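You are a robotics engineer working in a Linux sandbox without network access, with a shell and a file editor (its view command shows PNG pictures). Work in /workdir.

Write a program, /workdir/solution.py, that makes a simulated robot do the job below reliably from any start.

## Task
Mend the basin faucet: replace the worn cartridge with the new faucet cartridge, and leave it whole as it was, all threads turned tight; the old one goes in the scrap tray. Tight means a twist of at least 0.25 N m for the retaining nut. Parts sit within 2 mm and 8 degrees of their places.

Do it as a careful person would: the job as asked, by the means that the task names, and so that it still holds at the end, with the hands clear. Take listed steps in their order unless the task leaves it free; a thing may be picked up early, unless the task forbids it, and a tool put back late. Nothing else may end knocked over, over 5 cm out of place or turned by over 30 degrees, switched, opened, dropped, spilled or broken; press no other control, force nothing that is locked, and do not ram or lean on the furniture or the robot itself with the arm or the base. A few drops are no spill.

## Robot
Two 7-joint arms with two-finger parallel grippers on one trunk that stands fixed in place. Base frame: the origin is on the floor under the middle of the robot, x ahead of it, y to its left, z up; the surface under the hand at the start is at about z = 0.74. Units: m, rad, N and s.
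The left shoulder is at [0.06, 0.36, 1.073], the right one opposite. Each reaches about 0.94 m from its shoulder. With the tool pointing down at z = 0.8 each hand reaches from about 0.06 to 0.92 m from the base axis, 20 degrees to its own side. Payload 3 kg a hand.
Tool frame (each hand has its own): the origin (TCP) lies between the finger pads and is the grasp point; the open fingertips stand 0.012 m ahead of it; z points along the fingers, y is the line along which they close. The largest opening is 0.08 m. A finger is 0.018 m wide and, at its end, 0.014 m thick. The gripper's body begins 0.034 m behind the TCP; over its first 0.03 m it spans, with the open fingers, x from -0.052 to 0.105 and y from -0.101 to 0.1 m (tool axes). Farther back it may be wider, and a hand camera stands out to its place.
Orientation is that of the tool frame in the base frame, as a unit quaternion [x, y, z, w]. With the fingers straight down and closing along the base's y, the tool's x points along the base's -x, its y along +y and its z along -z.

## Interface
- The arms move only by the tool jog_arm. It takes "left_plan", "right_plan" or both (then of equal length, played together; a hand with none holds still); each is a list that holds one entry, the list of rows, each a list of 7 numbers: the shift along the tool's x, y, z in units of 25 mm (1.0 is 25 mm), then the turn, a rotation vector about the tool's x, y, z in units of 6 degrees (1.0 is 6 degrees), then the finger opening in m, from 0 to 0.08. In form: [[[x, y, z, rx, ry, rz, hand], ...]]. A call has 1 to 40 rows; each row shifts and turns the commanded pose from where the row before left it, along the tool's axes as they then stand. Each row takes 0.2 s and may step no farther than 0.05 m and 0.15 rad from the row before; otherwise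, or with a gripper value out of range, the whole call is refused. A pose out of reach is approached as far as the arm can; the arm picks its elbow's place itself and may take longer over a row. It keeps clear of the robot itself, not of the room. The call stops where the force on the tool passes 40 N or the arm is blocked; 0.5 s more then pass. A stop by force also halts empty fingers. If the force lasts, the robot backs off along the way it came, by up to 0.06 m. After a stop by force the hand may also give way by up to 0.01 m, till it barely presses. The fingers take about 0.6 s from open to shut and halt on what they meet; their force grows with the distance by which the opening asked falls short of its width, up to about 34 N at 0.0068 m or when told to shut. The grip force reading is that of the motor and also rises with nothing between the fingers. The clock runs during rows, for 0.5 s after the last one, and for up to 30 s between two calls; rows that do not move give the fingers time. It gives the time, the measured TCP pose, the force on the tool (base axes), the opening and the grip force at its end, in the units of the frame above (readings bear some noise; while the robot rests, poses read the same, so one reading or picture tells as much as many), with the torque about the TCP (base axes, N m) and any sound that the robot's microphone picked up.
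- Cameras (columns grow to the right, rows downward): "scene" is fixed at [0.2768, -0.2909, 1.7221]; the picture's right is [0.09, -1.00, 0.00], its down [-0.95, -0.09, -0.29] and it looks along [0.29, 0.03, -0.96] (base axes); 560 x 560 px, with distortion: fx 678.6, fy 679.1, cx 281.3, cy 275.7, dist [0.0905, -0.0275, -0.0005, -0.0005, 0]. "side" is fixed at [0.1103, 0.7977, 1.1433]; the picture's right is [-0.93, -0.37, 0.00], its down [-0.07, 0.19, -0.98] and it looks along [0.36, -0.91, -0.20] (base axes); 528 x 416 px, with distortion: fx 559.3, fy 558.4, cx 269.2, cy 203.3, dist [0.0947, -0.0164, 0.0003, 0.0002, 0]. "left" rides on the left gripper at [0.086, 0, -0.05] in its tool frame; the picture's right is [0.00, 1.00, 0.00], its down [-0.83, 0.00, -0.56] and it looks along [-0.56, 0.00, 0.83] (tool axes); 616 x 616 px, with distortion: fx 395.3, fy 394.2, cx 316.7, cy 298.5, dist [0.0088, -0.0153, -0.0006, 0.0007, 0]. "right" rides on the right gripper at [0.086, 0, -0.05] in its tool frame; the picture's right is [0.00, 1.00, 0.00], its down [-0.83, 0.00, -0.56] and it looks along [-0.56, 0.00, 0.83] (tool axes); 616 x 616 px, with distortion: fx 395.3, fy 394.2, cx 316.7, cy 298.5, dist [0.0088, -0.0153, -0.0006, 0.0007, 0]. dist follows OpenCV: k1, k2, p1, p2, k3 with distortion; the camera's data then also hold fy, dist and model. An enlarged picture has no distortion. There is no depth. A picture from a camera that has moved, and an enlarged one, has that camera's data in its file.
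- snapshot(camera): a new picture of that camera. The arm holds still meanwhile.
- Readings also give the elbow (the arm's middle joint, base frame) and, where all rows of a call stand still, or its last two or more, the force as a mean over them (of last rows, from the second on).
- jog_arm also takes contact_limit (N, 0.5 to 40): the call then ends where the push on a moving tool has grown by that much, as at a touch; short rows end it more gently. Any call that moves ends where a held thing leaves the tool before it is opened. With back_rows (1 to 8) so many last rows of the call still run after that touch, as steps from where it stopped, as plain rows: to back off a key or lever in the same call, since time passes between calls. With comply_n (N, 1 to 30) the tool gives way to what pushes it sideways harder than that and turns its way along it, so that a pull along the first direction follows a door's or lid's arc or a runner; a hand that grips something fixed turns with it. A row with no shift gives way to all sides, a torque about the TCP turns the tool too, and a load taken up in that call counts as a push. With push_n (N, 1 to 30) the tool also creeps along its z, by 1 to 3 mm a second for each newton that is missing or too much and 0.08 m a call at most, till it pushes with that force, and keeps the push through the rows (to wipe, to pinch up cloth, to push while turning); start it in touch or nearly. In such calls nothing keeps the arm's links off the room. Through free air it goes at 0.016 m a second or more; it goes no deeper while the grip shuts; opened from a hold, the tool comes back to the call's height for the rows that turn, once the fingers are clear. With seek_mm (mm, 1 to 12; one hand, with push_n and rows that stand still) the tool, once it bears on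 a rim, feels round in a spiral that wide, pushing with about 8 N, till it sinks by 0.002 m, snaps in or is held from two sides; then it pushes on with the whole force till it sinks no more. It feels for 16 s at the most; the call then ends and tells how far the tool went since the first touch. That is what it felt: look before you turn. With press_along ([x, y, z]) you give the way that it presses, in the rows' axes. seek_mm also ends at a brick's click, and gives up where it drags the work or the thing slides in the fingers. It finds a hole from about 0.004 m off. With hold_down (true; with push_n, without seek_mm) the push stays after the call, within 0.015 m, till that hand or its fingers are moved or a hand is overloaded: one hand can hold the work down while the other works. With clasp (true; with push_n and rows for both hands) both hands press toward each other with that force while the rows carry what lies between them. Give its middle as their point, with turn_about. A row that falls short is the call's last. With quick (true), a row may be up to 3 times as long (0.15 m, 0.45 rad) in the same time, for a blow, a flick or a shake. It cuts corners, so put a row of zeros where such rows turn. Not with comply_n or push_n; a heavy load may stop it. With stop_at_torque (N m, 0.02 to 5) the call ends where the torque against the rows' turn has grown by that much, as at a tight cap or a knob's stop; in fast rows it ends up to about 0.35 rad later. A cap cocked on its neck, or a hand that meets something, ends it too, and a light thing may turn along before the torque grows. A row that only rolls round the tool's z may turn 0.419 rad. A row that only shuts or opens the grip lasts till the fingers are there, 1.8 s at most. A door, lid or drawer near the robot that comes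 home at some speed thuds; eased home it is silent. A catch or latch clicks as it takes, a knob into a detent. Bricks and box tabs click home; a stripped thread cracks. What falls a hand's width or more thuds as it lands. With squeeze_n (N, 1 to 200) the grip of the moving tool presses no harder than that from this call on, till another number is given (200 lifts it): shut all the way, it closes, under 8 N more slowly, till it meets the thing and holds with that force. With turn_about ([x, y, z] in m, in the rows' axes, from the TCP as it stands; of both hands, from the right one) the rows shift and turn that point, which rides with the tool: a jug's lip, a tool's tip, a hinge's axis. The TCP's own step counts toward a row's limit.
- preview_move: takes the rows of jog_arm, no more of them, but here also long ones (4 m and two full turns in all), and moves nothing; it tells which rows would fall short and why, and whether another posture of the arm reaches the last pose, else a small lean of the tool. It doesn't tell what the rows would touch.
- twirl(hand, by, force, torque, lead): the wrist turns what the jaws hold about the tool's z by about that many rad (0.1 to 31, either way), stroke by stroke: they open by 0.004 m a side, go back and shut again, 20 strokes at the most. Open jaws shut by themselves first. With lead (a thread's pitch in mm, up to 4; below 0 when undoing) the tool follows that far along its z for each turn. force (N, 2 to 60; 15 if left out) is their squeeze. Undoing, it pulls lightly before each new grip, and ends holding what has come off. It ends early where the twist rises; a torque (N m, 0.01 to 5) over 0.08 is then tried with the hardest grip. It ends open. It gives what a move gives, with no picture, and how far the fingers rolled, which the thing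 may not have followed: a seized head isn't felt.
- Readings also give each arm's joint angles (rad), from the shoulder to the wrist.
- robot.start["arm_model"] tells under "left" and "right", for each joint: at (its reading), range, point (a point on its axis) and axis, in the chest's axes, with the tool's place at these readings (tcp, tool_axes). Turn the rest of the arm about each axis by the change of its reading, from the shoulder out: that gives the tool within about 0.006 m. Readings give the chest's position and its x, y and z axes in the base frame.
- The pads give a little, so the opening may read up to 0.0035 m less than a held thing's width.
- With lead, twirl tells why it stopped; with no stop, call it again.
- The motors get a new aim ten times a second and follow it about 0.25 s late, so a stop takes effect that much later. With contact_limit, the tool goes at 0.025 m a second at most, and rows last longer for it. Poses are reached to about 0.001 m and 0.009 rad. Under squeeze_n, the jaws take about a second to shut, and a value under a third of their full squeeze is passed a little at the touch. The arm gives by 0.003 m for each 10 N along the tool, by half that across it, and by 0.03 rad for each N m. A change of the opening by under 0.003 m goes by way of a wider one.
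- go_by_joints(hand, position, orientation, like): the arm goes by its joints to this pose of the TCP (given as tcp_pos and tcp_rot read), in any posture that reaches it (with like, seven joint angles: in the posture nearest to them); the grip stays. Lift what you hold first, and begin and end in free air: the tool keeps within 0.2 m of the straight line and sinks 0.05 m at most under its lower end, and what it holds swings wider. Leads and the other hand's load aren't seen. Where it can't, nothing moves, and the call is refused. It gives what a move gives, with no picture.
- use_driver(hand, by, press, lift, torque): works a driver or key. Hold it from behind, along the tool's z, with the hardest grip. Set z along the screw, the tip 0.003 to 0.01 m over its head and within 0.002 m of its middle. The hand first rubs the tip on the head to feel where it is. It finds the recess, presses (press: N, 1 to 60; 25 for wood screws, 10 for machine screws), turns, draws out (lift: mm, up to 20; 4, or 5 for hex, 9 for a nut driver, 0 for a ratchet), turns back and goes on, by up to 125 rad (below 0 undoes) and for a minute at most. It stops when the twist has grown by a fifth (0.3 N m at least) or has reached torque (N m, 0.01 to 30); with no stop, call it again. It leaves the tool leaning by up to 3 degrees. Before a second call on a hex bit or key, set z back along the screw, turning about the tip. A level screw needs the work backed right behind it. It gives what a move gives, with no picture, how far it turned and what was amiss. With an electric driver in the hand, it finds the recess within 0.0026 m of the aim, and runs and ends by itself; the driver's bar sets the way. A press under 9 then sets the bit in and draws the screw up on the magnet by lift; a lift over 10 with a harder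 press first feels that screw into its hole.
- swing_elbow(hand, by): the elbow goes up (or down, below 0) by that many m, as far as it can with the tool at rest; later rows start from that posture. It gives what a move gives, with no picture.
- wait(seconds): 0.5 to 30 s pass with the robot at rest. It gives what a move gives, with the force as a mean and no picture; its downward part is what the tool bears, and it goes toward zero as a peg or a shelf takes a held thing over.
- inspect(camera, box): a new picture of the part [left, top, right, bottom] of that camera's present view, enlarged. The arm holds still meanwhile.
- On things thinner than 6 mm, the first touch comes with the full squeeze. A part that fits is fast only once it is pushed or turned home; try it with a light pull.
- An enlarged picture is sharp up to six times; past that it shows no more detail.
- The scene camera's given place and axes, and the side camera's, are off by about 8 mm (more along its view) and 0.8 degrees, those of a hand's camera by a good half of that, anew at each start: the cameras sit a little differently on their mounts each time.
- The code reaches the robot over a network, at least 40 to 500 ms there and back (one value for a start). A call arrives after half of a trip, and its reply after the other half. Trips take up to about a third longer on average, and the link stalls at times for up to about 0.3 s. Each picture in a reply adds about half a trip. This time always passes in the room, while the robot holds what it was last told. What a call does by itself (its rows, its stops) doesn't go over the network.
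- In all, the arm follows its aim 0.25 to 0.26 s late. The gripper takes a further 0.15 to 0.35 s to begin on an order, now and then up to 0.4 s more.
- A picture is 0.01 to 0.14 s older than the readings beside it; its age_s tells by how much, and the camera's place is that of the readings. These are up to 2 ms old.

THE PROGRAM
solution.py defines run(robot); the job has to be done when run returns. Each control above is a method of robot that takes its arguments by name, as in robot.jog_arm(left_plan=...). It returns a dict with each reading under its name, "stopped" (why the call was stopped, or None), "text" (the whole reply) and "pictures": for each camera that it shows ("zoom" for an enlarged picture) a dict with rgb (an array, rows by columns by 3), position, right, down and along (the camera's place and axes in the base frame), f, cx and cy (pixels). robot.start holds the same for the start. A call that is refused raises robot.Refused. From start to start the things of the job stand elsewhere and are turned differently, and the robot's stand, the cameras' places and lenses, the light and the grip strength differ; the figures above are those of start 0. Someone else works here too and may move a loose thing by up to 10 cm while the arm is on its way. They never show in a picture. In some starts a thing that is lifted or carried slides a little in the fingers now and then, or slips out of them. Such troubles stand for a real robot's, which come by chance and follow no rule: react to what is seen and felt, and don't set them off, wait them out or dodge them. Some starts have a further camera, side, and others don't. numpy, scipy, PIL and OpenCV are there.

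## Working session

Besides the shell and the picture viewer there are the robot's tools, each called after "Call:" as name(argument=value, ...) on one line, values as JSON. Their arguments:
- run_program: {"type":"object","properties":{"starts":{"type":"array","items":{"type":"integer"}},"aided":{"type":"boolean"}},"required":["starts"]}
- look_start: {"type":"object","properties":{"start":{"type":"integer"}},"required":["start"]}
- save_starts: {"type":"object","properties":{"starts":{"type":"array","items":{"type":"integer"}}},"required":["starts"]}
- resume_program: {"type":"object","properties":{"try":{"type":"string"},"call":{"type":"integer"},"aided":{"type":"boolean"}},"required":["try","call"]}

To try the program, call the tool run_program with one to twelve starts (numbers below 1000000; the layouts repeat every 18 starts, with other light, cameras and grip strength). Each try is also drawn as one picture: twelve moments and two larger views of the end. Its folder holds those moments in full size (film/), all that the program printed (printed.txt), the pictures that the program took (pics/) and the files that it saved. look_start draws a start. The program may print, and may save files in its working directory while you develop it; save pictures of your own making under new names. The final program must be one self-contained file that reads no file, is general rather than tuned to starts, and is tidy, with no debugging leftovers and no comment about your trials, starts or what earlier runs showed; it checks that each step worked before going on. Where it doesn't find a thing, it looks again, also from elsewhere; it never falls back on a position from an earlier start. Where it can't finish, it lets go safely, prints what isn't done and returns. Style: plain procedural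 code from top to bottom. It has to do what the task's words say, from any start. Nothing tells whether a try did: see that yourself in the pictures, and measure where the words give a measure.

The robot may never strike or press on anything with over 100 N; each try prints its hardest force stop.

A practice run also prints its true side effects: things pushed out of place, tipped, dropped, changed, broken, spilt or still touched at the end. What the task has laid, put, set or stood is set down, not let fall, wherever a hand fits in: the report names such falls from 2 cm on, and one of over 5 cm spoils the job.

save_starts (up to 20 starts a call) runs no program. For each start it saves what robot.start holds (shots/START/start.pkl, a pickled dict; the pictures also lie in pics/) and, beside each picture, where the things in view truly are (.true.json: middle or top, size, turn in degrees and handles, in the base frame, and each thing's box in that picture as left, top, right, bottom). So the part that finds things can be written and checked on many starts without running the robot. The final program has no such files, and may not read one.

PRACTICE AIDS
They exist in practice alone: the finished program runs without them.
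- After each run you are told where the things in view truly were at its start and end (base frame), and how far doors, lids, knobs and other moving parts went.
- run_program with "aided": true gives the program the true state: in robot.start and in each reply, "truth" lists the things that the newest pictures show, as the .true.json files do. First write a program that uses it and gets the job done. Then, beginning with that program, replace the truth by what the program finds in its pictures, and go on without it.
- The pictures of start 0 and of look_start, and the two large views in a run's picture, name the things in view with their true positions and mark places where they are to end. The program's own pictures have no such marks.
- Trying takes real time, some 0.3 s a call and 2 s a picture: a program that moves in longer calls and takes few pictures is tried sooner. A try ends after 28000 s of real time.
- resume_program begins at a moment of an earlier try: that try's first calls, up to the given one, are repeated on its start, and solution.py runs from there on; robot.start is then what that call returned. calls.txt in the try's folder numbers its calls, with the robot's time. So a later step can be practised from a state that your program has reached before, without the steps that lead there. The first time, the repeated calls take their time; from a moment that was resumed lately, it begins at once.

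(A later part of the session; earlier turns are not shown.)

```bash
cd /workdir && cat dev/p/f_find.py
```

```text
# ---------------------------------------------------------------- fitting a shape to a picture

def depth_inside(view, solids, pixels):
    """By how many pixels each pixel lies inside the outline of the solids."""
    depth = np.full(len(pixels), -1e4)
    for solid in solids:
        corners = project(view, solid)
        corners = corners[cv2.convexHull(np.float32(corners), returnPoints=False)[:, 0]]
        normals = (np.roll(corners, -1, axis=0) - corners)[:, ::-1] * [-1, 1]
        normals /= np.linalg.norm(normals, axis=1, keepdims=True) + 1e-9
        depth = np.maximum(depth, (pixels @ normals.T - (corners * normals).sum(1)).min(1))
    return depth


def outline_depth(view, item, pose, pixels):
    coloured = item.coloured if abs(pose[1][2, 2]) > 0.5 else item.coloured_lying
    return np.minimum(depth_inside(view, placed(coloured, *pose), pixels),
                      -depth_inside(view, placed(item.pale, *pose), pixels))


def pixels_round(view, item, pose, margin, stride):
    corners = project(view, np.vstack(placed(item.solids, *pose)))
    low, high = np.clip([corners.min(0) - margin, corners.max(0) + margin], -300, 900)
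    return lattice(np.arange(low[0], high[0] + 1, stride), np.arange(low[1], high[1] + 1, stride), [0])[:, :2]


def visible(view, pixels):
    columns, rows = np.clip(pixels, 0, np.array(view.hidden.shape[::-1]) - 1).astype(int).T
    return in_picture(view, pixels) & (view.hidden[rows, columns] == 0)


def edge_points(view, image, item, pose, reach):
    """The sharpest edges of the image within reach of the thing's outline. A mask counts where it falls outward."""
    stride = max(1.0, item.radius * scale_at(view, pose[0]) / 30)
    pixels = pixels_round(view, item, pose, stride, stride)
    depth = outline_depth(view, item, pose, pixels)
    pixels, depth = pixels[np.abs(depth) < stride / 2], depth[np.abs(depth) < stride / 2]
    if len(pixels) == 0:
        return pixels
    inward = np.stack([outline_depth(view, item, pose, pixels + nudge) - depth for nudge in 0.1 * np.eye(2)], 1) / 0.1
    steps = np.linspace(-1, 1, 49) * max(reach * scale_at(view, pose[0]), 2.5)
    lines = pixels[:, None] + (steps - depth[:, None])[..., None] * inward[:, None]
    values = sample(image, lines)
    rise = values[:, 6:] - values[:, :-6]
    rise = np.linalg.norm(rise, axis=2) if image.ndim == 3 else cv2.blur(rise, (5, 1))
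    best = rise.argmax(1)
    points = lines[np.arange(len(lines)), best + 3]
    sharp = rise.max(1) > 0.2 * np.percentile(rise.max(1), 80)
    return points[(best > 0) & (best < rise.shape[1] - 1) & sharp & visible(view, points)]


def moved(item, pose, frame, doubt, x):
    """The pose shifted along the frame's axes and turned about them, by x times each doubt that is not zero."""
    change = np.array(doubt, float)
    change[change > 0] *= x
    pivot, turn = pose[0] + pose[1][:, 2] * max(item.hold, item.middle), turned(frame @ change[3:])
    return pivot + frame @ change[:3] + turn @ (pose[0] - pivot), turn @ pose[1]


def fit_pose(view, mask, item, pose, frame, doubt, reach):
    """Moves the pose till the thing's outline lies on the edges of the mask, then on those of the picture."""
    def misfit(x, points, allowance):
        errors = outline_depth(view, item, moved(item, pose, frame, doubt, x), points) / scale_at(view, pose[0])
        return np.r_[errors / (1 + (errors / allowance) ** 2) ** 0.25 / 0.0002 * np.sqrt(30 / len(points)), x]

    x = np.zeros(np.count_nonzero(doubt))
    picture = cv2.GaussianBlur(np.float32(view.rgb), (0, 0), 0.7)
    for image, span in ((mask, reach), (mask, reach / 2), (mask, 0.003), (picture, 0.001), (picture, 0.0007)):
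        points = edge_points(view, image, item, moved(item, pose, frame, doubt, x), span)
        if len(points) > 20:
            x = least_squares(misfit, x, args=(points, span / 4), method="lm", max_nfev=60, xtol=1e-3, ftol=1e-3).x
    return moved(item, pose, frame, doubt, x)


def fit_lever(lever, sights, pose, frame, doubt):
    """The lever's pose that gives its dots the marks seen in these views."""
    def misfit(x):
        dots, errors = placed(lever.dots, *moved(lever, pose, frame, doubt, x)), [x]
        for view, marks in sights:
            rims = [project(view, dot) for dot in dots]
            expected = dot_marks(*[(rim.mean(0), np.cov(rim.T, bias=True) / 2) for rim in rims])
            errors.append((expected - marks) / scale_at(view, pose[0]) / DOT_NOISE)
        return np.concatenate(errors)

    fits = [least_squares(misfit, [0, 0, 0, 0, pitch, 0], method="lm") for pitch in (-2, -1, 0, 1, 2)]
    return moved(lever, pose, frame, doubt, min(fits, key=lambda fit: fit.cost).x)


def agreement(view, mask, item, pose, fineness=20):
    """How well the thing in this pose explains the mask, from 0 to 1. It is low too if little of it is in sight."""
    scale = scale_at(view, pose[0])
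    pixels = pixels_round(view, item, pose, 0.008 * scale, max(1, item.radius * scale / fineness))
    depth, shown = outline_depth(view, item, pose, pixels), visible(view, pixels)
    inside, seen = (depth > 0) & shown, (sample(mask, pixels) > 0.5) & shown & (depth > -0.008 * scale)
    return (inside & seen).sum() / max((inside | seen).sum(), item.least_shown * (depth > 0).sum(), 1)


def edge_support(view, item, pose):
    """Of the edges near the thing's outline, the share that lies on it."""
    points = edge_points(view, cv2.GaussianBlur(np.float32(view.rgb), (0, 0), 0.7), item, pose, 0.004)
    return (np.abs(outline_depth(view, item, pose, points)) < 0.0013 * scale_at(view, pose[0])).sum() / max(len(points), 20)


def likeness(view, mask, item, pose):
    """The mask of a colourless thing is blurred by glare, so its edges count too."""
    return agreement(view, mask, item, pose) * (0.65 + 0.45 * edge_support(view, item, pose) if item.colour == "other" else 1)


def best_pose(view, mask, item, poses, fineness=20):
    return max(poses, key=lambda pose: agreement(view, mask, item, pose, fineness))


def best_cover(view, mask, item, poses):
    """Of these poses, each shifted sideways as suits it, the one that covers most of the mask and least else."""
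    middle, play = middle_of(item, poses[0]), 18
    stride, steps = item.radius * scale_at(view, middle) / 10, np.arange(-60, 61)
    pixels = project(view, middle) + stride * lattice(steps, steps, [0])[:, :2]
    votes = np.float32((2 * sample(mask, pixels) - 1) * visible(view, pixels)).reshape(len(steps), -1)
    inner = pixels.reshape(*votes.shape, 2)[play:-play, play:-play]
    shapes = [outline_depth(view, item, pose, inner.reshape(-1, 2)).reshape(inner.shape[:2]) > 0 for pose in poses]
    covers = np.array([cv2.matchTemplate(votes, np.float32(shape), cv2.TM_CCORR) for shape in shapes])
    best, row, column = np.unravel_index(covers.argmax(), covers.shape)
    offset = at_height(view, project(view, middle) + stride * (np.array([column, row]) - play), middle[2]) - middle
    return poses[best][0] + offset, poses[best][1]


# ---------------------------------------------------------------- finding things

def screened(job, view, item):
    """The view, knowing what else may hide a thing on the table or, for the colourless lever, be taken for it."""
    others = [other for other in (job.faucet, job.tray, *job.parts) if other is not item and other.position is not None]
    result = SimpleNamespace(**vars(view))
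    result.hidden = view.hidden | shadow(view, [
        solid for other in others
        for solid in placed(other.solids, *(held_pose(job) if other is job.held else (other.position, other.axes)))
        if solid[:, 2].max() > job.table + 0.033 or item is job.lever and other is not job.tray])
    if item is job.lever:
        ground = at_height(view, np.dstack(np.indices(view.hidden.shape)[::-1]), job.table)
        result.hidden |= map_value(job, (job.heights > 0) | (job.edge_distance < 0.008), ground)
    return result


def held_pose(job):
    position, axes = tool_pose(job)
    return position + axes @ job.in_hand[0], axes @ job.in_hand[1]


def in_work_area(job, point):
    offset = (point - job.faucet.position) @ job.faucet.axes
    return offset[0] > -0.09 and np.linalg.norm(offset) < 0.45


def in_tray(job, point):
    return job.tray.position is not None and \
        (np.abs((point - job.tray.position) @ job.tray.axes)[:2] < [0.068, 0.053]).all()


def resting_poses(job, item, centre, stance, count, first_yaw=0.0):
    """The thing resting in that stance with its middle over that point, turned to so many yaws."""
    on_plate = gap(PLATE[None], [(centre - job.faucet.position) @ job.faucet.axes * [1, 1, 0]]) == 0
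    level = job.table + (0 if item is job.tray else PLATE[1, 2] if on_plate else TRAY_FLOOR * in_tray(job, centre))
    centre = np.r_[centre[:2], level + item.middle * stance[2, 2] - (item.points @ stance[2]).min()]
    all_axes = [turned(UP * yaw) @ stance for yaw in first_yaw + np.arange(count) * 2 * np.pi / count]
    return [(centre - item.middle * axes[:, 2], axes) for axes in all_axes]


def middle_of(item, pose=None):
    position, axes = pose or (item.position, item.axes)
    return position + item.middle * axes[:, 2]


def other_end_up(item, pose):
    axes = pose[1] * [1, -1, -1]
    return middle_of(item, pose) - item.middle * axes[:, 2], axes


def bore_edge(view, nut):
    """How strongly an edge runs round in the nut's nearer face, or None if too little of that face shows."""
    sight = view.position - middle_of(nut)
    facing = sight @ nut.axes[:, 2] / np.linalg.norm(sight)
    rings = np.array([turned_solid((radius, nut.middle * (1 + np.sign(facing)))) for radius in np.linspace(0.017, 0.0245, 16)])
    pixels = project(view, nut.position + rings @ nut.axes.T)
    shown = visible(view, pixels[0]) & visible(view, pixels[-1])
    if abs(facing) < 0.35 or shown.mean() < 0.4:
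        return None
    values = np.log(sample(cv2.GaussianBlur(np.float32(view.rgb[..., 0]), (0, 0), 1), pixels[:, shown]) + 10)
    return np.median(np.abs(values[3:] - values[:-3]).max(0))


def note_pose(job, view, item, pose):
    """Notes where a thing is. The nut is taken to have the same end up as before, unless the view shows the other."""
    reverse = item is job.nut and pose[1][:, 2] @ item.axes[:, 2] < 0
    item.position, item.axes = other_end_up(item, pose) if reverse else pose
    edge = bore_edge(view, item) if item is job.nut else None
    if edge is not None and (edge > BORE_EDGE) == ((view.position - middle_of(item)) @ item.axes[:, 2] > 0):
        item.position, item.axes = other_end_up(item, (item.position, item.axes))


def candidates(job, view, mask, item):
    """The middles of the mask's patches that are near the faucet and of about the thing's size."""
    blobs = cv2.morphologyEx(np.uint8((mask > 0.5) & (view.hidden == 0)), cv2.MORPH_OPEN, np.ones((3, 3)))
    _, _, stats, middles = cv2.connectedComponentsWithStats(blobs)
    return [centre for centre, area in zip(at_height(view, middles, job.table + item.middle)[1:], stats[1:, cv2.CC_STAT_AREA])
            if 0.25 < area / np.pi / (item.radius * scale_at(view, centre)) ** 2 < 4 and in_work_area(job, centre)]


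def fit_stance(job, view, mask, item, centre, stance):
    """The pose near the centre in which the thing, resting in that stance, fits the view best."""
    doubt = [0.03, 0.03, 0, 0, 0, 0.3]
    pose = best_cover(view, mask, item, resting_poses(job, item, centre, stance, 60))
    pose = fit_pose(view, mask, item, pose, np.eye(3), doubt, 0.4 * item.radius)
    poses = resting_poses(job, item, middle_of(item, pose), stance, 36, yaw_of((pose[1] @ stance.T)[:, 0]))
    return fit_pose(view, mask, item, best_pose(view, mask, item, poses, 40), np.eye(3), doubt, 0.25 * item.radius)


def spot(job, item, view):
    """Notes where the view shows the thing on the table; tells whether it does."""
    if item is job.lever and spot_dots(job, view):
        return True
    view, mask = screened(job, view, item), shade(job, view, item.colour)
    best = LIKENESS, None
    for centre, stance in product(candidates(job, view, mask, item), item.stances):
        if best[0] < 1:
            pose = fit_stance(job, view, mask, item, centre, stance)
            as_before = item.position is not None and np.linalg.norm((middle_of(item, pose) - middle_of(item))[:2]) < 0.02
            score = likeness(view, mask, item, pose) - 0.05 * (stance is not item.stances[0]) + 0.12 * as_before
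            if score > best[0] and stands_free(job, view, item, pose):
                best = score, pose
    if best[1]:
        note_pose(job, view, item, best[1])
    return bool(best[1])


def stands_free(job, view, item, pose):
    """Whether the thing is clear of the faucet's body and the ground shows round it, unlike round a printed picture."""
    if np.linalg.norm((part_points(item, *pose) - job.faucet.position)[:, :2], axis=1).min() < 0.024:
        return False
    scale = scale_at(view, pose[0])
    pixels = pixels_round(view, item, pose, 0.025 * scale, 4)
    depth = depth_inside(view, placed(item.solids, *pose), pixels) / scale
    pixels = pixels[(depth < -0.003) & (depth > -0.025) & visible(view, pixels)]
    return len(pixels) > 0 and sample(shade(job, view, "other"), pixels).mean() < 0.85


def sight_dots(job, near, within):
    """An enlarged view of the lever's dots with their marks, in a list; it is empty if none show near that point."""
    view = look(job)
    scale = scale_at(view, near)
    for marks in dot_pairs(view, scale)[:4]:
        offset = (marks[:2] - project(view, near)) / scale
        if np.linalg.norm(offset) < within:
            point = near + offset @ view.axes[:2]
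            close = corrected(enlarge(job, job.hand, view, point, 0.02), job.mount)
            for close_marks in dot_pairs(close, scale_at(close, point))[:1]:
                return [(close, close_marks)]
    return []


def lever_from_dots(view, marks, level):
    """The pose of an upright lever whose dots show so at that level."""
    red, blue = at_height(view, dot_pixels(marks), level)
    return (red + blue) / 2 - HUB_HEIGHT * UP, turned(UP * (yaw_of(red - blue) + np.pi / 2))


def shows_dots(lever):
    return tilt_of(lever.axes) < 1.2


def top_of(pose):
    return pose[0] + HUB_HEIGHT * pose[1][:, 2]


def measure_lever(job):
    """Looks at the lever from above and at a slant, and notes how it stands or leans; tells whether it is there."""
    lever, sights = job.lever, []
    top = top_of((lever.position, lever.axes))
    overlook(job, top, top[2] - job.table + 0.15)
    sights += sight_dots(job, top, 0.045)
    if not sights:
        return False
    pose = lever_from_dots(*sights[0], top[2])
    yaw = job.neutral + np.clip(wrap(back_yaw(pose[1]) - job.neutral), -WRIST_RANGE, WRIST_RANGE)
    travel(job, top_of(pose) + 0.04 * UP, downward(yaw))
    sights += sight_dots(job, top_of(pose), 0.04)
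    lever.position, lever.axes = fit_lever(lever, sights, pose, pose[1], [0.03, 0.03, 0.03, 0.2, 0.5, 0.5])
    if tilt_of(lever.axes) < 0.07:
        lever.position, lever.axes = lever_from_dots(*sights[-1], top_of((lever.position, lever.axes))[2])
    return True


def spot_dots(job, view):
    """Notes an upright lever where its dots show in the view and again in an enlarged one; tells whether they do."""
    level = job.table + HUB_HEIGHT
    for marks in dot_pairs(view, scale_at(view, at_height(view, view.centre, level)))[:6]:
        pose = lever_from_dots(view, marks, level)
        if in_work_area(job, pose[0]) and sight_dots(job, top_of(pose), 0.005):
            job.lever.position, job.lever.axes = pose
            return True
    return False


def overlook(job, point, height):
    """Brings the camera straight over the point."""
    heights, points = height_map(job, 0.012), hand_points(0.08)
    now = yaw_of(-job.aim_axes[:, 0])
    options = []
    for yaw in wrist_yaws(job, np.radians(20)):
        axes = downward(yaw, -0.35)
        position = np.r_[point[:2], job.table + height] - axes @ CAMERA_PLACE
        cost = 0.01 * abs(wrap(yaw - now)) + 0.015 * (yaw - job.neutral) ** 2
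        options.append((cost - min(clearance(job, heights, points, position, axes), 0.06), position, axes))
    job.opening = 0.08
    travel(job, *min(options, key=lambda option: option[0])[1:])


def find(job, item):
    """Looks for a thing on the table, first where it was and then from other places, and measures it from above."""
    front = job.faucet.position - 0.12 * heading(job.yaw)
    points = [front + offset for offset in (0, -0.2 * job.outward, 0.1 * job.outward,
                                            0.13 * heading(job.yaw) - 0.2 * job.outward, 0.15 * heading(job.yaw))]
    if item.position is not None:
        points.insert(0, middle_of(item))
    for index, point in enumerate(points):
        overlook(job, point, 0.33 if index else 0.26)
        for _ in range(3):
            if not spot(job, item, look(job)):
                break
            if np.linalg.norm((middle_of(item) - point)[:2]) < 0.012:
                if item is job.lever and shows_dots(item) and measure_lever(job):
                    return
                close = look(job, middle_of(item), 0.11 if item is job.lever else 2.5 * item.radius)
                if spot(job, item, close):
                    return
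                break
            point = middle_of(item)
            overlook(job, point, 0.26)
    raise GiveUp("the " + item.name + " was not found")


def check_place(job, item):
    """Measures a thing again from near by, if enough of it is in sight; tells whether it may still be there."""
    pose = item.position, item.axes
    if item is job.lever:
        view = screened(job, look(job), item)
        if not shows_dots(item) or not visible(view, project(view, [top_of(pose)])).all():
            return True
        sights = sight_dots(job, top_of(pose), 0.01)
        if sights:
            item.position, item.axes = fit_lever(item, sights, pose, np.eye(3), [0.005, 0.005, 1e-4, 1e-3, 1e-3, 0.1])
        return bool(sights)
    view = look(job) if over_faucet(job, item) else screened(job, look(job), item)
    pixels = pixels_round(view, item, pose, 0, 3)
    if visible(view, pixels[outline_depth(view, item, pose, pixels) > 0]).mean() < 0.45:
        return True
    mask = shade(job, view, item.colour)
    pose = fit_pose(view, mask, item, pose, np.eye(3), [0.005, 0.005, 0, 0, 0, 0], 0.005)
    there = agreement(view, mask, item, pose) > LIKENESS
    if there:
        note_pose(job, view, item, pose)
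    return there


def over_faucet(job, part):
    return np.linalg.norm((part.position - job.faucet.position)[:2]) < 0.06 and part.position[2] > job.table + 0.05


def on_axis(job, part):
    return over_faucet(job, part) and np.linalg.norm((part.position - job.faucet.position)[:2]) < 0.008 \
        and tilt_of(part.axes) < 0.12


def find_on_faucet(job, part):
    """Looks whether the part is on the faucet, and notes how it sits."""
    seat(job, part)
    if part is job.lever:
        return measure_lever(job) and over_faucet(job, part)
    job.opening = 0.08
    travel(job, part.position + UP * (part.hold + 0.06), downward(job.yaw))
    view = look(job, middle_of(part), 0.055)
    mask = shade(job, view, part.colour)
    poses = [(part.position + UP * rise, part.axes) for rise in np.arange(0, 0.031, 0.003)]
    pose = fit_pose(view, mask, part, best_pose(view, mask, part, poses), np.eye(3), [0.0005, 0.0005, 0.01, 0, 0, 0], 0.004)
    part.position, part.axes = pose
    return agreement(view, mask, part, pose) > LIKENESS


def measure_held(job):
    """Measures how the part sits in the fingers now; tells whether it could."""
    part, (position, axes), pose = job.held, tool_pose(job), held_pose(job)
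    if part is job.lever:
        sights = shows_dots(part) and sight_dots(job, top_of(pose), 0.04)
        if not sights:
            return False
        pose = fit_lever(part, sights, pose, axes, [0.001, 0.001, 0.008, 0.01, 0.5, 0.05])
    else:
        view = look(job)
        mask = shade(job, view, part.colour)
        poses = [(pose[0] - UP * slide, pose[1]) for slide in np.arange(-0.012, 0.018, 0.002)]
        pose = fit_pose(view, mask, part, best_pose(view, mask, part, poses), axes,
                        [0.0005, 0.001, 0.01, 0, 0.02, 0], 0.004)
        if agreement(view, mask, part, pose) < 0.75:
            return False
    job.in_hand = axes.T @ (pose[0] - position), axes.T @ pose[1]
    return True
```

```bash
cd /workdir && cat dev/p/g_handle.py
```

```text
# ---------------------------------------------------------------- taking a part

def wrist_yaws(job, step=np.radians(10)):
    return job.neutral + np.arange(-WRIST_RANGE, WRIST_RANGE + 1e-6, step)


def wrist_turn(job, yaw):
    return abs(wrap(yaw - job.neutral))


def tilt_of(axes):
    return np.arccos(np.clip(axes[2, 2], -1, 1))


def back_yaw(axes):
    """The way that a hand's camera looks, or the way from a part's front to its back."""
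    return yaw_of(np.cross(UP, axes[:, 1] * np.sign(axes[2, 2] + 1e-9)))


def stroke_start(job, sense):
    """The hand's yaw at the start of a stroke on the nut; sense is 1 to do it up and -1 to undo it."""
    room = WRIST_RANGE - STROKE / 2
    return job.neutral + np.clip(wrap(job.yaw - job.neutral), -room, room) + sense * STROKE / 2


def fitting_axes(job, part, axes_in_hand):
    """How the hand must be turned to put the part on the faucet, or None if it can't be."""
    axes = job.faucet.axes @ axes_in_hand.T
    if part is job.nut:
        axes = turned(UP * (stroke_start(job, 1) - back_yaw(axes))) @ axes
    upright = tilt_of(-axes) < (0.06 if part is job.nut else 0.15)
    return axes if upright and wrist_turn(job, back_yaw(axes)) < WRIST_RANGE + 0.01 else None


def unrest(job, part, axes):
    """How badly a part comes to rest if let go so: below 1 it will stand, at 1 it lies flat, above 2 it will not."""
    tilt = tilt_of(axes)
    if tilt < 0.7 * np.arctan2(part.radius, part.middle):
        return tilt
    height = part.middle * axes[2, 2] - (part.points @ axes[2]).min()
    return 1 + min(8 * abs(tilt - np.pi / 2), 1.2) + 0.5 * abs(np.sin(2 * tilt)) + 30 * max(height - part.radius, 0) \
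        + 2 * abs(axes[2, 0]) * (part is job.lever)


def grip_places(job, part):
    """Where the fingers can go on a part as it stands or lies: a point, how much higher, the width, the hand's yaws."""
    axis, both_ways = part.axes[:, 2], np.array([0, np.pi])
    point, length = part.position + part.hold * axis, part.points[:, 2].max()
    spare = part.spare if axis[2] > 0.6 else 0.004
    if np.hypot(*axis[:2]) < (0.6 if part.sides == 4 else 0.17):
        if part is job.nut:
            point = middle_of(part) + UP * (part.hold - part.middle)
        places = [(point, spare, part.width, back_yaw(part.axes) + np.arange(part.sides) * 2 * np.pi / part.sides)]
    else:
        places = [(point if part is job.lever else middle_of(part), spare, 2 * part.radius, yaw_of(axis) + both_ways)]
    if abs(axis[2]) < 0.17:
        over_bore = 0.02 * UP * (part is job.nut)
        places += [(part.position + axis * length / 2 + over_bore, 0.002, length, yaw_of(axis) + np.pi / 2 + both_ways)] \
            * (part is not job.lever)
    elif part is job.lever:
        places += [(part.position + part.axes @ on_handle, 0.002 if axis[2] > 0 else 0.01, HANDLE_WIDTH,
                    yaw_of(part.axes[:, 0]) + both_ways) for on_handle in ((0.04, 0, 0.023), (0.068, 0, 0.027))]
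    return places


def grip_cost(job, part, width, yaw, pitch):
    """Low for a hand that is at ease and can put the part on the faucet, or at least stand it up."""
    axes = downward(yaw, pitch)
    cost = 0.2 * abs(pitch) + 0.01 * wrist_turn(job, yaw) + max(wrist_turn(job, yaw) - WRIST_RANGE, 0)
    cost += 0.4 * sum(np.linalg.norm(turn_between(axes, other)) < 0.35 for other in job.failed_grips)
    if part is job.old:
        return cost + 0.5 * (width > 2 * part.radius)
    fitting = fitting_axes(job, part, axes.T @ part.axes) if width == part.width else None
    cost += 1 if fitting is None else 0.05 * abs(wrap(back_yaw(fitting) - job.yaw)) + tilt_of(-fitting)
    return cost + min(unrest(job, part, downward(yaw, later) @ axes.T @ part.axes) for later in PITCHES)


def grip_options(job, part, point, spare, width, yaws):
    """Ways to grip a part at one place. A leaning hand may come in sideways and grip short of the middle."""
    level, hand = part_points(part, part.position, part.axes)[:, 2].min(), hand_points(width)
    off_middle = np.linalg.norm((point - middle_of(part))[:2])
    for yaw, pitch in product(yaws, PITCHES):
        axes, back = downward(yaw, pitch), -np.sign(pitch) * heading(yaw)
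        least_rise = max(level + 0.0015 - point[2] - (hand @ axes[2]).min(), 0)
        most_rise = spare + 0.007 * abs(pitch)
        if least_rise > most_rise or wrist_turn(job, yaw) > WRIST_LIMIT:
            continue
        cost, approaches = grip_cost(job, part, width, yaw, pitch) + 2 * off_middle, [(0, 0 * UP)]
        if abs(pitch) > 0.25:
            approaches += [(short * width / 2, 0.014 * UP + 0.06 * back) for short in (0, 0.3, 0.55)]
        for (short, way), rise, room in product(approaches, np.linspace(least_rise, most_rise, 3), (FINGER_ROOM, 0.011)):
            yield SimpleNamespace(cost=cost + 10 * rise + 40 * short + 0.3 * way.any() + 30 * (FINGER_ROOM - room),
                                  point=point + rise * UP + short * back, axes=axes, width=width,
                                  opening=min(width + room, 0.08), way=way)


def grip_room(job, part, option, around):
    """How near the hand comes to something on its way to that grip; none if the part can't come out that way."""
    own = part_points(part, part.position, part.axes)
    if gap(UNDER_SPOUT, (own + option.way - job.faucet.position) @ job.faucet.axes) == 0:
        return 0
    boxes = hand_boxes(option.width + 0.009, option.opening)
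    offsets = [share * option.way for share in (0, 0.25, 0.5, 0.75) if option.way.any()] \
        + [option.way + height * UP for height in np.arange(0, 0.1, 0.008)]
    room = 0.004
    for (points, weight), offset in product(((own, 4 if part.sides == 4 else 1.3), (around, 1)), offsets):
        room = room and min(room, weight * gap(boxes, (points - option.point - offset) @ option.axes))
    return room


def choose_grip(job, part):
    around, best = surroundings(job, part), (np.inf, None)
    options = [option for place in grip_places(job, part) for option in grip_options(job, part, *place)]
    for option in sorted(options, key=lambda option: option.cost):
        if option.cost < best[0]:
            room = grip_room(job, part, option, around)
            cost = option.cost + 400 * (0.004 - room)
            if room > 0.0005 and cost < best[0] and reachable(job, option.point, option.axes):
                best = cost, option
    return best[1]


def tried_before(job, places):
    """A cost for places that the present part was already meant to go to."""
    return sum(0.3 * (np.linalg.norm(places - place, axis=-1) < 0.05) for place in job.tried_places)


def drag_ways(job, part, around):
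    """Ways along which a part may be drawn, each with a cost that grows with contacts and falls with the room gained."""
    own, others, plan = part_points(part, part.position, part.axes), KDTree(around), KDTree(around[:, :2])
    for yaw, length in product(np.arange(16) * np.pi / 8, (0.03, 0.06, 0.09)):
        way = length * heading(yaw)
        end = (middle_of(part) + way)[:2]
        contacts = sum((others.query(own + share * way)[0] < 0.003).mean() for share in np.linspace(0.25, 1, 7))
        if map_value(job, job.edge_distance, end) > 0.05:
            yield 2 * length + 3 * contacts - 10 * min(plan.query(end)[0], 0.07) + tried_before(job, end), way


def choose_drag(job, part):
    """The hand's pose with the shut fingers on top of a part, and the way to draw it."""
    own, around, boxes = part_points(part, part.position, part.axes), surroundings(job, part), hand_boxes(0, 0)
    around = around[around[:, 2] > own[:, 2].min() + 0.005]
    tops = own[own[:, 2] > own[:, 2].max() - 0.004]
    tops = tops[np.unique(np.round(tops[:, :2] / 0.012), axis=0, return_index=True)[1]]
    ways, best = sorted(drag_ways(job, part, around), key=lambda way: way[0]), (np.inf,)
    holds = [(0.2 * abs(pitch) + 0.03 * wrist_turn(job, yaw) + 15 * np.linalg.norm((top - middle_of(part))[:2]),
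              top - downward(yaw, pitch) @ [-0.009 * np.sign(pitch), 0, FINGERTIP], downward(yaw, pitch))
             for top, yaw, pitch in product(tops, wrist_yaws(job, 0.3), (-1, -0.7, -0.35, 0, 0.5))]
    for cost, point, axes in sorted(holds, key=lambda hold: hold[0]):
        def free(way):
            return all(gap(boxes, (around - point - share * way) @ axes) > 0.003 for share in np.linspace(0, 1, 7))

        if ways and cost + ways[0][0] < best[0] and free(0.06 * UP):
            way_cost, way = next((option for option in ways if free(option[1])), (np.inf, None))
            if cost + way_cost < best[0] and reachable(job, point, axes):
                best = cost + way_cost, point, axes, way
    if len(best) == 1:
        raise GiveUp("the fingers can't get at the " + part.name)
    return best[1:]


def drag(job, part):
    """Sets the shut fingers on a part that they can't get round, and draws it to where there is more room."""
    point, axes, way = choose_drag(job, part)
    job.tried_places.append((middle_of(part) + way)[:2])
    job.opening = 0
    if travel(job, point + 0.035 * UP, axes):
        lower_to(job, point[2] - 0.012, force=3, step=0.002)
        shift(job, way, step=0.004, push_n=5, press_along=(-UP @ axes).tolist())
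        shift(job, 0.035 * UP, step=0.005, contact_limit=12)


def note_held(job, part):
    position, axes = tool_pose(job)
    job.held, job.in_hand = part, (axes.T @ (part.position - position), axes.T @ part.axes)


def grips(job, width):
    return abs(reading(job, "grip_width") - width) < 0.0045


def grip(job, width):
    """Squeezes something that wide with full force, but no farther, so that it can't be shot from the fingers."""
    opening = job.opening
    set_fingers(job, width - SQUEEZE)
    if grips(job, width):
        return True
    set_fingers(job, opening)
    return False


def come_down(job, point, axes):
    """Lowers the open fingers round a part; tells whether they got there."""
    settle(job, np.r_[point[:2], job.aim[2]], axes)
    if lower_to(job, point[2], force=5, step=0.004):
        there = job.aim[2] < point[2] + 0.002
        shift(job, UP * (0.001 if there else 0.02))
        return there
    return True


def take_loose(job, part):
    chosen = choose_grip(job, part)
    if not chosen or len(job.failed_grips) >= 3:
        job.failed_grips.clear()
        drag(job, part)
        return False
    job.opening = chosen.opening
    middle, axis = middle_of(part), part.axes[:, 2]
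    there = travel(job, chosen.point + chosen.way + 0.035 * UP, chosen.axes) and check_place(job, part)
    if part.axes[:, 2] @ axis < 0:
        return False
    job.failed_grips.append(chosen.axes)
    point = chosen.point + middle_of(part) - middle
    if not (there and come_down(job, point + chosen.way, chosen.axes)):
        return False
    way_out = job.aim, job.aim_axes
    if chosen.way.any():
        shift(job, -chosen.way, step=0.004, contact_limit=5)
    gripped = grip(job, chosen.width)
    if gripped:
        job.failed_grips.clear()
        position, axes = tool_pose(job)
        part.position = part.position - axes[:, 1] * ((point - position) @ axes[:, 1])
        if chosen.width == job.new.width:
            part.axes = turned(UP * wrap(4 * (back_yaw(axes) - back_yaw(part.axes))) / 4) @ part.axes
        check_place(job, part)
        note_held(job, part)
    if chosen.way.any():
        move(job, way_out, step=0.004, contact_limit=12)
    return gripped


def take_from_faucet(job, part):
    axes = downward(stroke_start(job, -1) if part is job.nut else back_yaw(part.axes))
    point = part.position + part.hold * UP
    job.opening = part.width + FINGER_ROOM
    if not travel(job, point + 0.03 * UP, axes):
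        return False
    keep_elbow_in(job, [(point, axes), *[(point, downward(stroke_start(job, 1)))] * (part is job.nut)])
    if not come_down(job, point, axes):
        return False
    if part is job.nut:
        undo_nut(job)
    if not grip(job, part.width):
        return False
    part.position = tool_pose(job)[0] - part.hold * UP
    note_held(job, part)
    return True


def lift(job):
    """Raises the held part straight up till it is clear of what it stood on or in; tells whether it came."""
    room = clearance(job, height_map(job, 0), part_points(job.held, *job.in_hand), job.aim, job.aim_axes)
    return not shift(job, UP * max(0.014 - room, 0.005), step=0.005)


def carry(job, goal, axes):
    """Takes the held part to just above the goal, higher after each bump; tells whether it could be measured there."""
    for margin in (0.018, 0.035, 0.06, 0.1):
        stopped = glide(job, *route(job, goal, axes, margin))
        if stopped:
            shift(job, 0.01 * UP, step=0.003, contact_limit=12)
        measured = measure_held(job)
        if not stopped:
            return measured
    raise GiveUp("the " + job.held.name + " kept bumping into something")


def release_opening(job):
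    return min(float(reading(job, "grip_width")) + FINGER_ROOM, 0.08)


def release(job):
    part, job.held = job.held, None
    part.position, part.axes = held_pose(job)
    set_fingers(job, release_opening(job))
    shift(job, -0.045 * job.aim_axes[:, 2], step=0.01)


# ---------------------------------------------------------------- setting a part down

def parking_places(job, part):
    """Free places for a part and the hand around it, best first, as rows of cost, x, y and the hand's yaw."""
    scrap = footprint(job, placed([drum(0.035, 0, 0.075)], job.tray.position, np.eye(3)))
    heights = np.maximum(height_map(job, 0.012, without=[part]), scrap)
    hold = max(part.hold, FINGERTIP)
    body = part_points(part, -UP * hold, np.eye(3)) * [1, -1, -1]
    points = np.vstack([hand_points(part.width + FINGER_ROOM), body])
    spots = job.faucet.position + lattice(*[np.arange(-0.32, 0.321, 0.008)] * 2, [0])
    offsets, edge = spots - job.faucet.position, map_value(job, job.edge_distance, spots)
    costs = (np.linalg.norm(offsets, axis=1) + 5 * np.maximum(offsets @ job.outward - 0.1, 0)
             + 2 * np.maximum(0.07 - edge, 0) + 5 * np.maximum(offsets @ heading(job.yaw) + 0.03, 0))
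    usable = (map_value(job, heights, spots) == 0) & (edge > 0.038) & (costs < 0.6)
    spots, costs = spots[usable], costs[usable]
    places = []
    for yaw in wrist_yaws(job):
        world = spots[:, None] + UP * hold + points @ downward(yaw).T
        free = (world[..., 2] - job.table - map_value(job, heights, world) > -0.001).all(1)
        free &= (map_value(job, job.edge_distance, world[:, -len(body):]) > 0.005).all(1)
        places += [(cost + 0.015 * (yaw - job.neutral) ** 2, *spot[:2], yaw)
                   for cost, spot in zip(costs[free], spots[free])]
    if not places:
        raise GiveUp("no room was found for the " + part.name)
    return np.array(sorted(places))


def leave_room_for_nut(job, places):
    """The lever's parking places, each weighed with the best place that it leaves for the nut."""
    places, nuts = places[:3000], parking_places(job, job.nut)[:3000]
    across = np.c_[-np.sin(nuts[:, 3]), np.cos(nuts[:, 3])]
    nut_and_fingers = nuts[:, None, 1:3] + [[-0.045], [0], [0.045]] * across[:, None]
    for place in places:
        handle = -heading(place[3])[:2]
        offsets = nut_and_fingers - place[1:3]
        gaps = np.linalg.norm(offsets - np.clip(offsets @ handle, 0, 0.08)[..., None] * handle, axis=2)
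        place[0] += nuts[(gaps > [0.048, 0.066, 0.048]).all(1), 0].min(initial=1.0)
    return places[np.argsort(places[:, 0])]


def righting_yaw(job, axes):
    """The hand's yaw for the next quarter turn of a part that lies so, or None if it will stand."""
    if axes[2, 2] > 0.6:
        return None
    if axes[2, 2] > -0.7:
        return yaw_of(-axes[:, 2])
    return min(yaw_of(axes[:, 1]) + np.array([0, np.pi]), key=lambda yaw: wrist_turn(job, yaw))


def choose_set_down(job, places, level):
    """The hand's pose that stands the held part at one of the places, or lays it where it can be stood up next."""
    part, options = job.held, []
    hand, body = hand_points(release_opening(job)), part_points(part, *job.in_hand)
    points = np.vstack([hand, body])
    for pitch in PITCHES:
        lowest = (points @ downward(0, pitch)[2]).min()
        fall = (body @ downward(0, pitch)[2]).min() - lowest
        rest = abs(pitch) if part is job.old else unrest(job, part, downward(0, pitch) @ job.in_hand[1])
        for yaw in wrist_yaws(job) if fall < 0.012 else ():
            axes = downward(yaw, pitch)
            part_axes, middle = axes @ job.in_hand[1], axes @ middle_of(part, job.in_hand)
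            next_yaw = None if part is job.old else righting_yaw(job, part_axes)
            turns = np.abs(wrap((yaw if part is job.nut else back_yaw(part_axes)) - places[:, 3]))
            costs = places[:, 0] + rest + 10 * fall + 0.1 * (turns if next_yaw is None else wrist_turn(job, next_yaw))
            options += [(cost, np.r_[place[1:3] - middle[:2], level - lowest], axes, place, next_yaw)
                        for cost, place in zip(costs, places)]
    heights = height_map(job, 0.007)
    for _, position, axes, place, next_yaw in sorted(options, key=lambda option: option[0]):
        if next_yaw is not None:
            next_grip = np.r_[place[1:3], level + 0.025], downward(next_yaw, 0.5)
            if not wrist_has_room(job, *next_grip) or clearance(job, heights, hand, *next_grip) < 0:
                continue
        if clearance(job, heights, points, position, axes) > -0.001 and reachable(job, position, axes):
            return position, axes
    raise GiveUp("no way was found to set the " + job.held.name + " down")


def set_down(job, level):
    """Lowers the held part till it stands or the hand all but does, and lets go of it; tells whether it got so low."""
    hand_down, part_down = [level - (points @ job.aim_axes[2]).min()
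                            for points in (hand_points(release_opening(job)), part_points(job.held, *job.in_hand))]
    touched = lower_to(job, max(hand_down + 0.001, part_down - 0.015), step=0.002)
    if job.aim[2] > part_down + 0.018 or not touched and job.aim[2] > hand_down + 0.003:
        shift(job, 0.02 * UP, step=0.005)
        return False
    if job.held is job.lever and held_pose(job)[1][2, 0] < -0.2:
        lower_to(job, hand_down + 0.001, force=14, step=0.002)
    release(job)
    return True


def park(job):
    places = parking_places(job, job.held)
    if job.held is job.lever and on_axis(job, job.nut) and shows_dots(job.lever):
        places = leave_room_for_nut(job, places)
    places = places[np.unique(np.round(places[:, 1:3] / 0.02), axis=0, return_index=True)[1]]
    places[:, 0] += tried_before(job, places[:, 1:3])
    for _ in range(6):
        before = job.in_hand[1]
        position, axes = choose_set_down(job, places, job.table)
        carry(job, position, axes)
        if np.linalg.norm(turn_between(before, job.in_hand[1])) < 0.1:
            if set_down(job, job.table):
                job.tried_places.append(position[:2])
                return
            places = places[np.linalg.norm(places[:, 1:3] - position[:2], axis=1) > 0.05]
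    raise GiveUp("the " + job.held.name + " could not be set down")


def put_in_tray(job):
    position, axes = choose_set_down(job, np.array([[0, *job.tray.position[:2], job.yaw]]), job.table + TRAY_FLOOR)
    carry(job, position + 0.045 * UP, axes)
    if not (check_place(job, job.tray) and set_down(job, job.table + TRAY_FLOOR)):
        park(job)
        find(job, job.tray)
```

```bash
cd /workdir && cat dev/p/h_job.py; cat dev/z_dev.py
```

```text
# ---------------------------------------------------------------- the nut's thread

def stroke(job, sense, step, **options):
    """Grips the nut and turns it; gives how far the hand turned and why it stopped."""
    before = tool_pose(job)[1]
    stopped = jog(job, [[0] * 7] * (not job.held) + roll_rows(sense * STROKE, step, 0), **options)
    job.held, job.opening = None, 0
    return abs(turn_between(before, tool_pose(job)[1])[2]), stopped


def swing_back(job, sense, rise):
    """Opens the fingers and takes them round to the start of the next stroke."""
    job.opening, axes = job.nut.width + 0.012, downward(stroke_start(job, sense))
    jog(job, [[0] * 6 + [job.opening]] + roll_rows(turn_between(job.aim_axes, axes)[2], 0.3, job.opening))
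    settle(job, job.faucet.position + UP * (NUT_SEAT + job.nut.hold + rise), axes)


def undo_nut(job):
    """Unscrews the nut till it follows a pull. Near the thread's end, where it may stick, it is turned gently."""
    rise = job.nut.position[2] - job.table - NUT_SEAT
    for _ in range(20):
        angle, _ = stroke(job, -1, 0.135, stop_at_torque=0.3) if rise > THREAD_LENGTH - 0.001 else stroke(job, -1, 0.3)
        rise = min(rise + angle / (2 * np.pi) * THREAD_PITCH, max(rise, THREAD_LENGTH))
        if rise > THREAD_LENGTH - 0.0005 and grips(job, job.nut.width):
            before = tool_pose(job)[0]
            shift(job, 0.009 * UP, step=0.0012, contact_limit=15)
            if tool_pose(job)[0][2] > before[2] + 0.006:
                return
        swing_back(job, -1, rise)
    raise GiveUp("the nut would not come off")


def do_up_nut(job):
    """Screws the held nut down till a fresh grip can't turn it farther; tells whether it got so tight."""
    rise, resisted = THREAD_LENGTH, False
    for count in range(20):
        angle, stopped = stroke(job, 1, 0.135, stop_at_torque=TIGHT, **({} if count else {"push_n": 5}))
        rise = max(rise - angle / (2 * np.pi) * THREAD_PITCH, 0)
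        tight = resisted and "torque" in (stopped or "") and angle < 0.3
        resisted = "torque" in (stopped or "")
        if tight:
            break
        swing_back(job, 1, rise)
    set_fingers(job, job.nut.width + FINGER_ROOM)
    shift(job, 0.03 * UP, step=0.01)
    job.nut.position = job.faucet.position + UP * (NUT_SEAT + rise)
    return tight


# ---------------------------------------------------------------- putting a part on the faucet

def lower_into_place(job, lenient):
    """Lowers the held part onto its seat. Where it catches, it is raised a little and tried beside."""
    part = job.held
    seat_point = job.faucet.position + UP * part.seat
    for count, nudge in enumerate(NUDGES):
        if count % 3 == 0:
            axes = fitting_axes(job, part, job.in_hand[1])
            if axes is None:
                return False
            if count and not lift(job):
                return False
            sits_well = carry(job, seat_point - axes @ job.in_hand[0], axes) \
                and job.in_hand[0][2] < part.hold + part.spare + 0.005
            if not sits_well and not lenient:
                return False
        axes = fitting_axes(job, part, job.in_hand[1])
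        if axes is None:
            return False
        goal = seat_point + axes @ (np.r_[nudge, 0] - job.in_hand[0] * [1, 0, 1])
        settle(job, np.r_[goal[:2], job.aim[2]], axes)
        lower_to(job, goal[2] - 0.003, force=3.5, step=0.0016)
        if tool_pose(job)[0][2] - goal[2] < part.slack:
            return True
        shift(job, 0.004 * UP, step=0.002)
    return False


def press_lever_home(job):
    """Presses the held lever onto the stem; tells whether it then withstands a light pull."""
    shift(job, -0.008 * UP, step=0.001, contact_limit=14)
    fast = bool(shift(job, 0.005 * UP, step=0.0006, contact_limit=2.5))
    shift(job, -0.012 * UP, step=0.001, contact_limit=14)
    return fast


def put_on_faucet(job):
    part = job.held
    job.fast = False
    job.fittings += 1
    if not grips(job, part.width) or not lower_into_place(job, lenient=job.fittings > 2):
        (park if lift(job) else release)(job)
    elif part is job.nut:
        job.fast = do_up_nut(job)
    else:
        job.fast = part is job.new or press_lever_home(job)
        release(job)


# ---------------------------------------------------------------- the job

def locate(job, part):
    """Finds a part that the hand has just let go of or lost."""
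    last_seen = np.r_[part.position[:2], job.table], part.axes
    if not (over_faucet(job, part) and find_on_faucet(job, part)):
        part.position, part.axes = last_seen
        find(job, part)


def bring(job, part, put, arrived):
    """Takes a part and puts it somewhere, then looks where it is; again till it has arrived."""
    job.failed_grips, job.tried_places, job.fittings, job.fast = [], [], 0, False
    for _ in range(20):
        try:
            if (take_from_faucet if on_axis(job, part) else take_loose)(job, part):
                (put if lift(job) else release)(job)
        except Slipped:
            job.held = None
            part.position, part.axes = held_pose(job)
            set_fingers(job, min(job.opening + SQUEEZE + FINGER_ROOM, 0.08))
            shift(job, 0.02 * UP, step=0.01, contact_limit=12)
        locate(job, part)
        if arrived(job, part):
            return
    raise GiveUp("the " + part.name + " could not be brought to its place")


def is_parked(job, part):
    return part.position[2] < job.table + 0.03 and tilt_of(part.axes) < 0.1 and not in_tray(job, part.position)


def is_scrapped(job, part):
    return part.position[2] < job.table + 0.03 and in_tray(job, middle_of(part))


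def is_fitted(job, part):
    fitted = job.fast and on_axis(job, part) and abs(part.position[2] - job.table - part.seat) < 0.0016 \
        and (part is not job.lever or abs(wrap(back_yaw(part.axes) - job.yaw)) < 0.12)
    if fitted:
        seat(job, part)
    return fitted


def look_over_the_work(job):
    find_faucet(job)
    views = measure_faucet(job) + survey(job)
    learn_table_colour(job, views[-2:])
    map_table(job, views)
    for view in views[-2:]:
        spot(job, job.new, view)
        if spot(job, job.tray, view):
            take_off_map(job, job.tray)
    find(job, job.tray)
    take_off_map(job, job.tray)
    find(job, job.new)


def mend_faucet(job):
    look_over_the_work(job)
    for part in (job.lever, job.nut):
        bring(job, part, park, is_parked)
        job.to_do.pop(0)
    find(job, job.tray)
    bring(job, job.old, put_in_tray, is_scrapped)
    job.to_do.pop(0)
    for part in (job.new, job.nut, job.lever):
        find(job, part)
        bring(job, part, put_on_faucet, is_fitted)
        job.to_do.pop(0)


def stand_clear(job):
    """Sets down what the hand may still hold, opens it and takes it away."""
    troubles = GiveUp, Slipped, job.robot.Refused
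    with suppress(*troubles):
        if job.held and lift(job):
            park(job)
    with suppress(*troubles):
        if job.held:
            lower_to(job, job.table, force=5, step=0.004)
    job.held = None
    with suppress(*troubles):
        set_fingers(job, 0.08)
        draw_back(job, job.hand)


def run(robot):
    job = SimpleNamespace(robot=robot, last=robot.start, mount=np.zeros(6), table=0.74, held=None, to_do=[
        "take the lever off", "take the nut off", "put the worn cartridge in the scrap tray",
        "put the new cartridge in", "screw the nut tight", "press the lever on"])
    make_things(job)
    use_hand(job, "right")
    try:
        mend_faucet(job)
    except (GiveUp, robot.Refused) as why:
        print("Stopped:", why)
        print("Not done:", "; ".join(job.to_do))
    stand_clear(job)


import pickle as _pickle, re as _re
JOB, _CALLS, _LINES = [], [], []
np.set_printoptions(linewidth=200, suppress=True)


def LOG(*a):
    _LINES.append("%6.1f #%d " % (_Proxy.t, len(_CALLS)) + " ".join(str(x) for x in a))


class _Proxy:
    t = 0

    def __init__(self, robot):
        self._r, self.start, self.Refused = robot, robot.start, robot.Refused

    def __getattr__(self, name):
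        def call(**kw):
            r = getattr(self._r, name)(**kw)
            rec = dict(r)
            if rec.get("pictures"):
                rec["pictures"] = {c: {**p, "rgb": cv2.imencode(".png", p["rgb"])[1]} for c, p in r["pictures"].items()}
            job = JOB[0] if JOB else None
            state = None
            if job is not None and rec.get("pictures"):
                state = dict(held=job.held and job.held.name, in_hand=getattr(job, "in_hand", None), hand=getattr(job, "hand", None),
                             last={k: v for k, v in job.last.items() if k != "pictures"},
                             things={t.name: (t.position, t.axes) for t in (job.faucet, job.tray, *job.parts)})
            _CALLS.append((name, kw, rec, state))
            _Proxy.t = r.get("time_s", _Proxy.t)
            if "right_elbow" in r and r["right_elbow"][1] < -0.405:
                LOG("ELBOW", r["right_elbow"])
            if "passed its limit" in (r.get("stopped") or ""):
                LOG("FORCE", r["stopped"][:80])
            odd = [l for l in r["text"].split("\n") if _re.search("heard|sound|click|thud|crack|short", l, _re.I)]
            if odd:
                LOG("TEXT", odd)
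            return r
        return call


def _truth(name):
    name = {"lever": "faucet lever", "nut": "retaining nut", "new cartridge": "faucet cartridge"}.get(name, name)
    for n, kw, r, st in _CALLS[::-1][:3]:
        for t in r.get("truth") or []:
            if t["name"] == name and "centre" in t and r.get("pictures"):
                axes = turned(UP * np.radians(t["yaw"] - (0 if name == "scrap tray" else 90)))
                off = {"faucet lever": [0.031, 0, 0.0157], "retaining nut": [0, 0, 0.012], "scrap tray": [0, 0, 0.0175]}.get(name, [0.0015, 0, 0.033])
                return np.array(t["centre"]) - axes @ off, axes, t["tilt"]


def _where(job, it):
    if it.position is None:
        return ""
    p, a = held_pose(job) if it is job.held else (it.position, it.axes)
    s = "%s at %s y%.0f t%.0f" % (it.name, ((p - job.faucet.position) @ job.faucet.axes * 1000).round(1), np.degrees(wrap(back_yaw(a) - job.yaw)), np.degrees(tilt_of(a)))
    t = _truth(it.name)
    if t:
        s += " ERR %s y%.1f truetilt %s" % (((p - t[0]) * 1000).round(1), np.degrees(wrap(back_yaw(a) - back_yaw(t[1]))), t[2])
    return s


def _trace(name, show):
    f = globals()[name]

    def g(*a, **k):
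        if not JOB:
            JOB.append(a[0])
        try:
            r = f(*a, **k)
        except Exception as e:
            LOG("!!", name, repr(e))
            raise
        s = show(r, *a, **k)
        if s is not None:
            LOG(name, s)
        return r
    globals()[name] = g


_trace("make_things", lambda r, j: None)
_trace("measure_faucet", lambda r, j: "%s %.2f" % (j.top.round(4), np.degrees(j.yaw)))
_trace("find", lambda r, j, it: _where(j, it))
_trace("find_on_faucet", lambda r, j, it: "%s %s" % (r, _where(j, it)))
_trace("check_place", lambda r, j, it: "%s %s" % (r, _where(j, it)))
_trace("measure_held", lambda r, j: "%s %s inhand %s" % (r, _where(j, j.held), (j.in_hand[0] * 1000).round(1)))
_pitch = lambda a: np.degrees(np.arcsin(a[:, 2] @ heading(back_yaw(a))))
_trace("choose_drag", lambda r, j, it: "at %s yaw %.0f pitch %.0f way %s" % (((r[0] - j.faucet.position) @ j.faucet.axes).round(3), np.degrees(back_yaw(r[1])), _pitch(r[1]), (r[2] @ j.faucet.axes).round(3)))
_trace("choose_grip", lambda r, j, it: "NONE" if not r else "yaw %.0f pitch %.0f way %d cost %.2f" % (np.degrees(back_yaw(r.axes)), _pitch(r.axes), r.way.any(), r.cost))
_trace("choose_set_down", lambda r, j, *a: "%s yaw %.0f pitch %.0f" % (((r[0] - j.faucet.position) @ j.faucet.axes).round(3), np.degrees(back_yaw(r[1])), _pitch(r[1])))
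_trace("take_loose", lambda r, j, it: None if r else "FAILED")
_trace("take_from_faucet", lambda r, j, it: None if r else "FAILED")
_trace("lower_to", lambda r, j, *a, **k: _where(j, j.held) if j.held and k.get("force") == 3.5 else None)
_trace("lower_into_place", lambda r, j, **k: r)
_trace("press_lever_home", lambda r, j: r)
_trace("stroke", lambda r, j, sense, *a, **k: "%.0f %s" % (np.degrees(r[0]), r[1][30:60]) if r[1] else None)
_trace("do_up_nut", lambda r, j: r)
_trace("bring", lambda r, j, it, *a: "DONE " + it.name)
_trace("glide", lambda r, *a: "BUMP " + r[30:110] if r else None)
_trace("set_down", lambda r, *a: None if r else "FAILED")
_trace("measure_lever", lambda r, j: None if r else "FAILED")
_trace("lift", lambda r, *a: None if r else "FAILED")
_run = run


def run(robot):
    try:
        _run(_Proxy(robot))
    except Exception:
        import traceback
        LOG(traceback.format_exc())
        print("CRASH")
    LOG("END")
    open("log.txt", "w").write("\n".join(_LINES) + "\n")
    _pickle.dump((_CALLS, {k: v for k, v in vars(JOB[0]).items() if k not in ("robot", "last")}), open("calls.pkl", "wb"))
```

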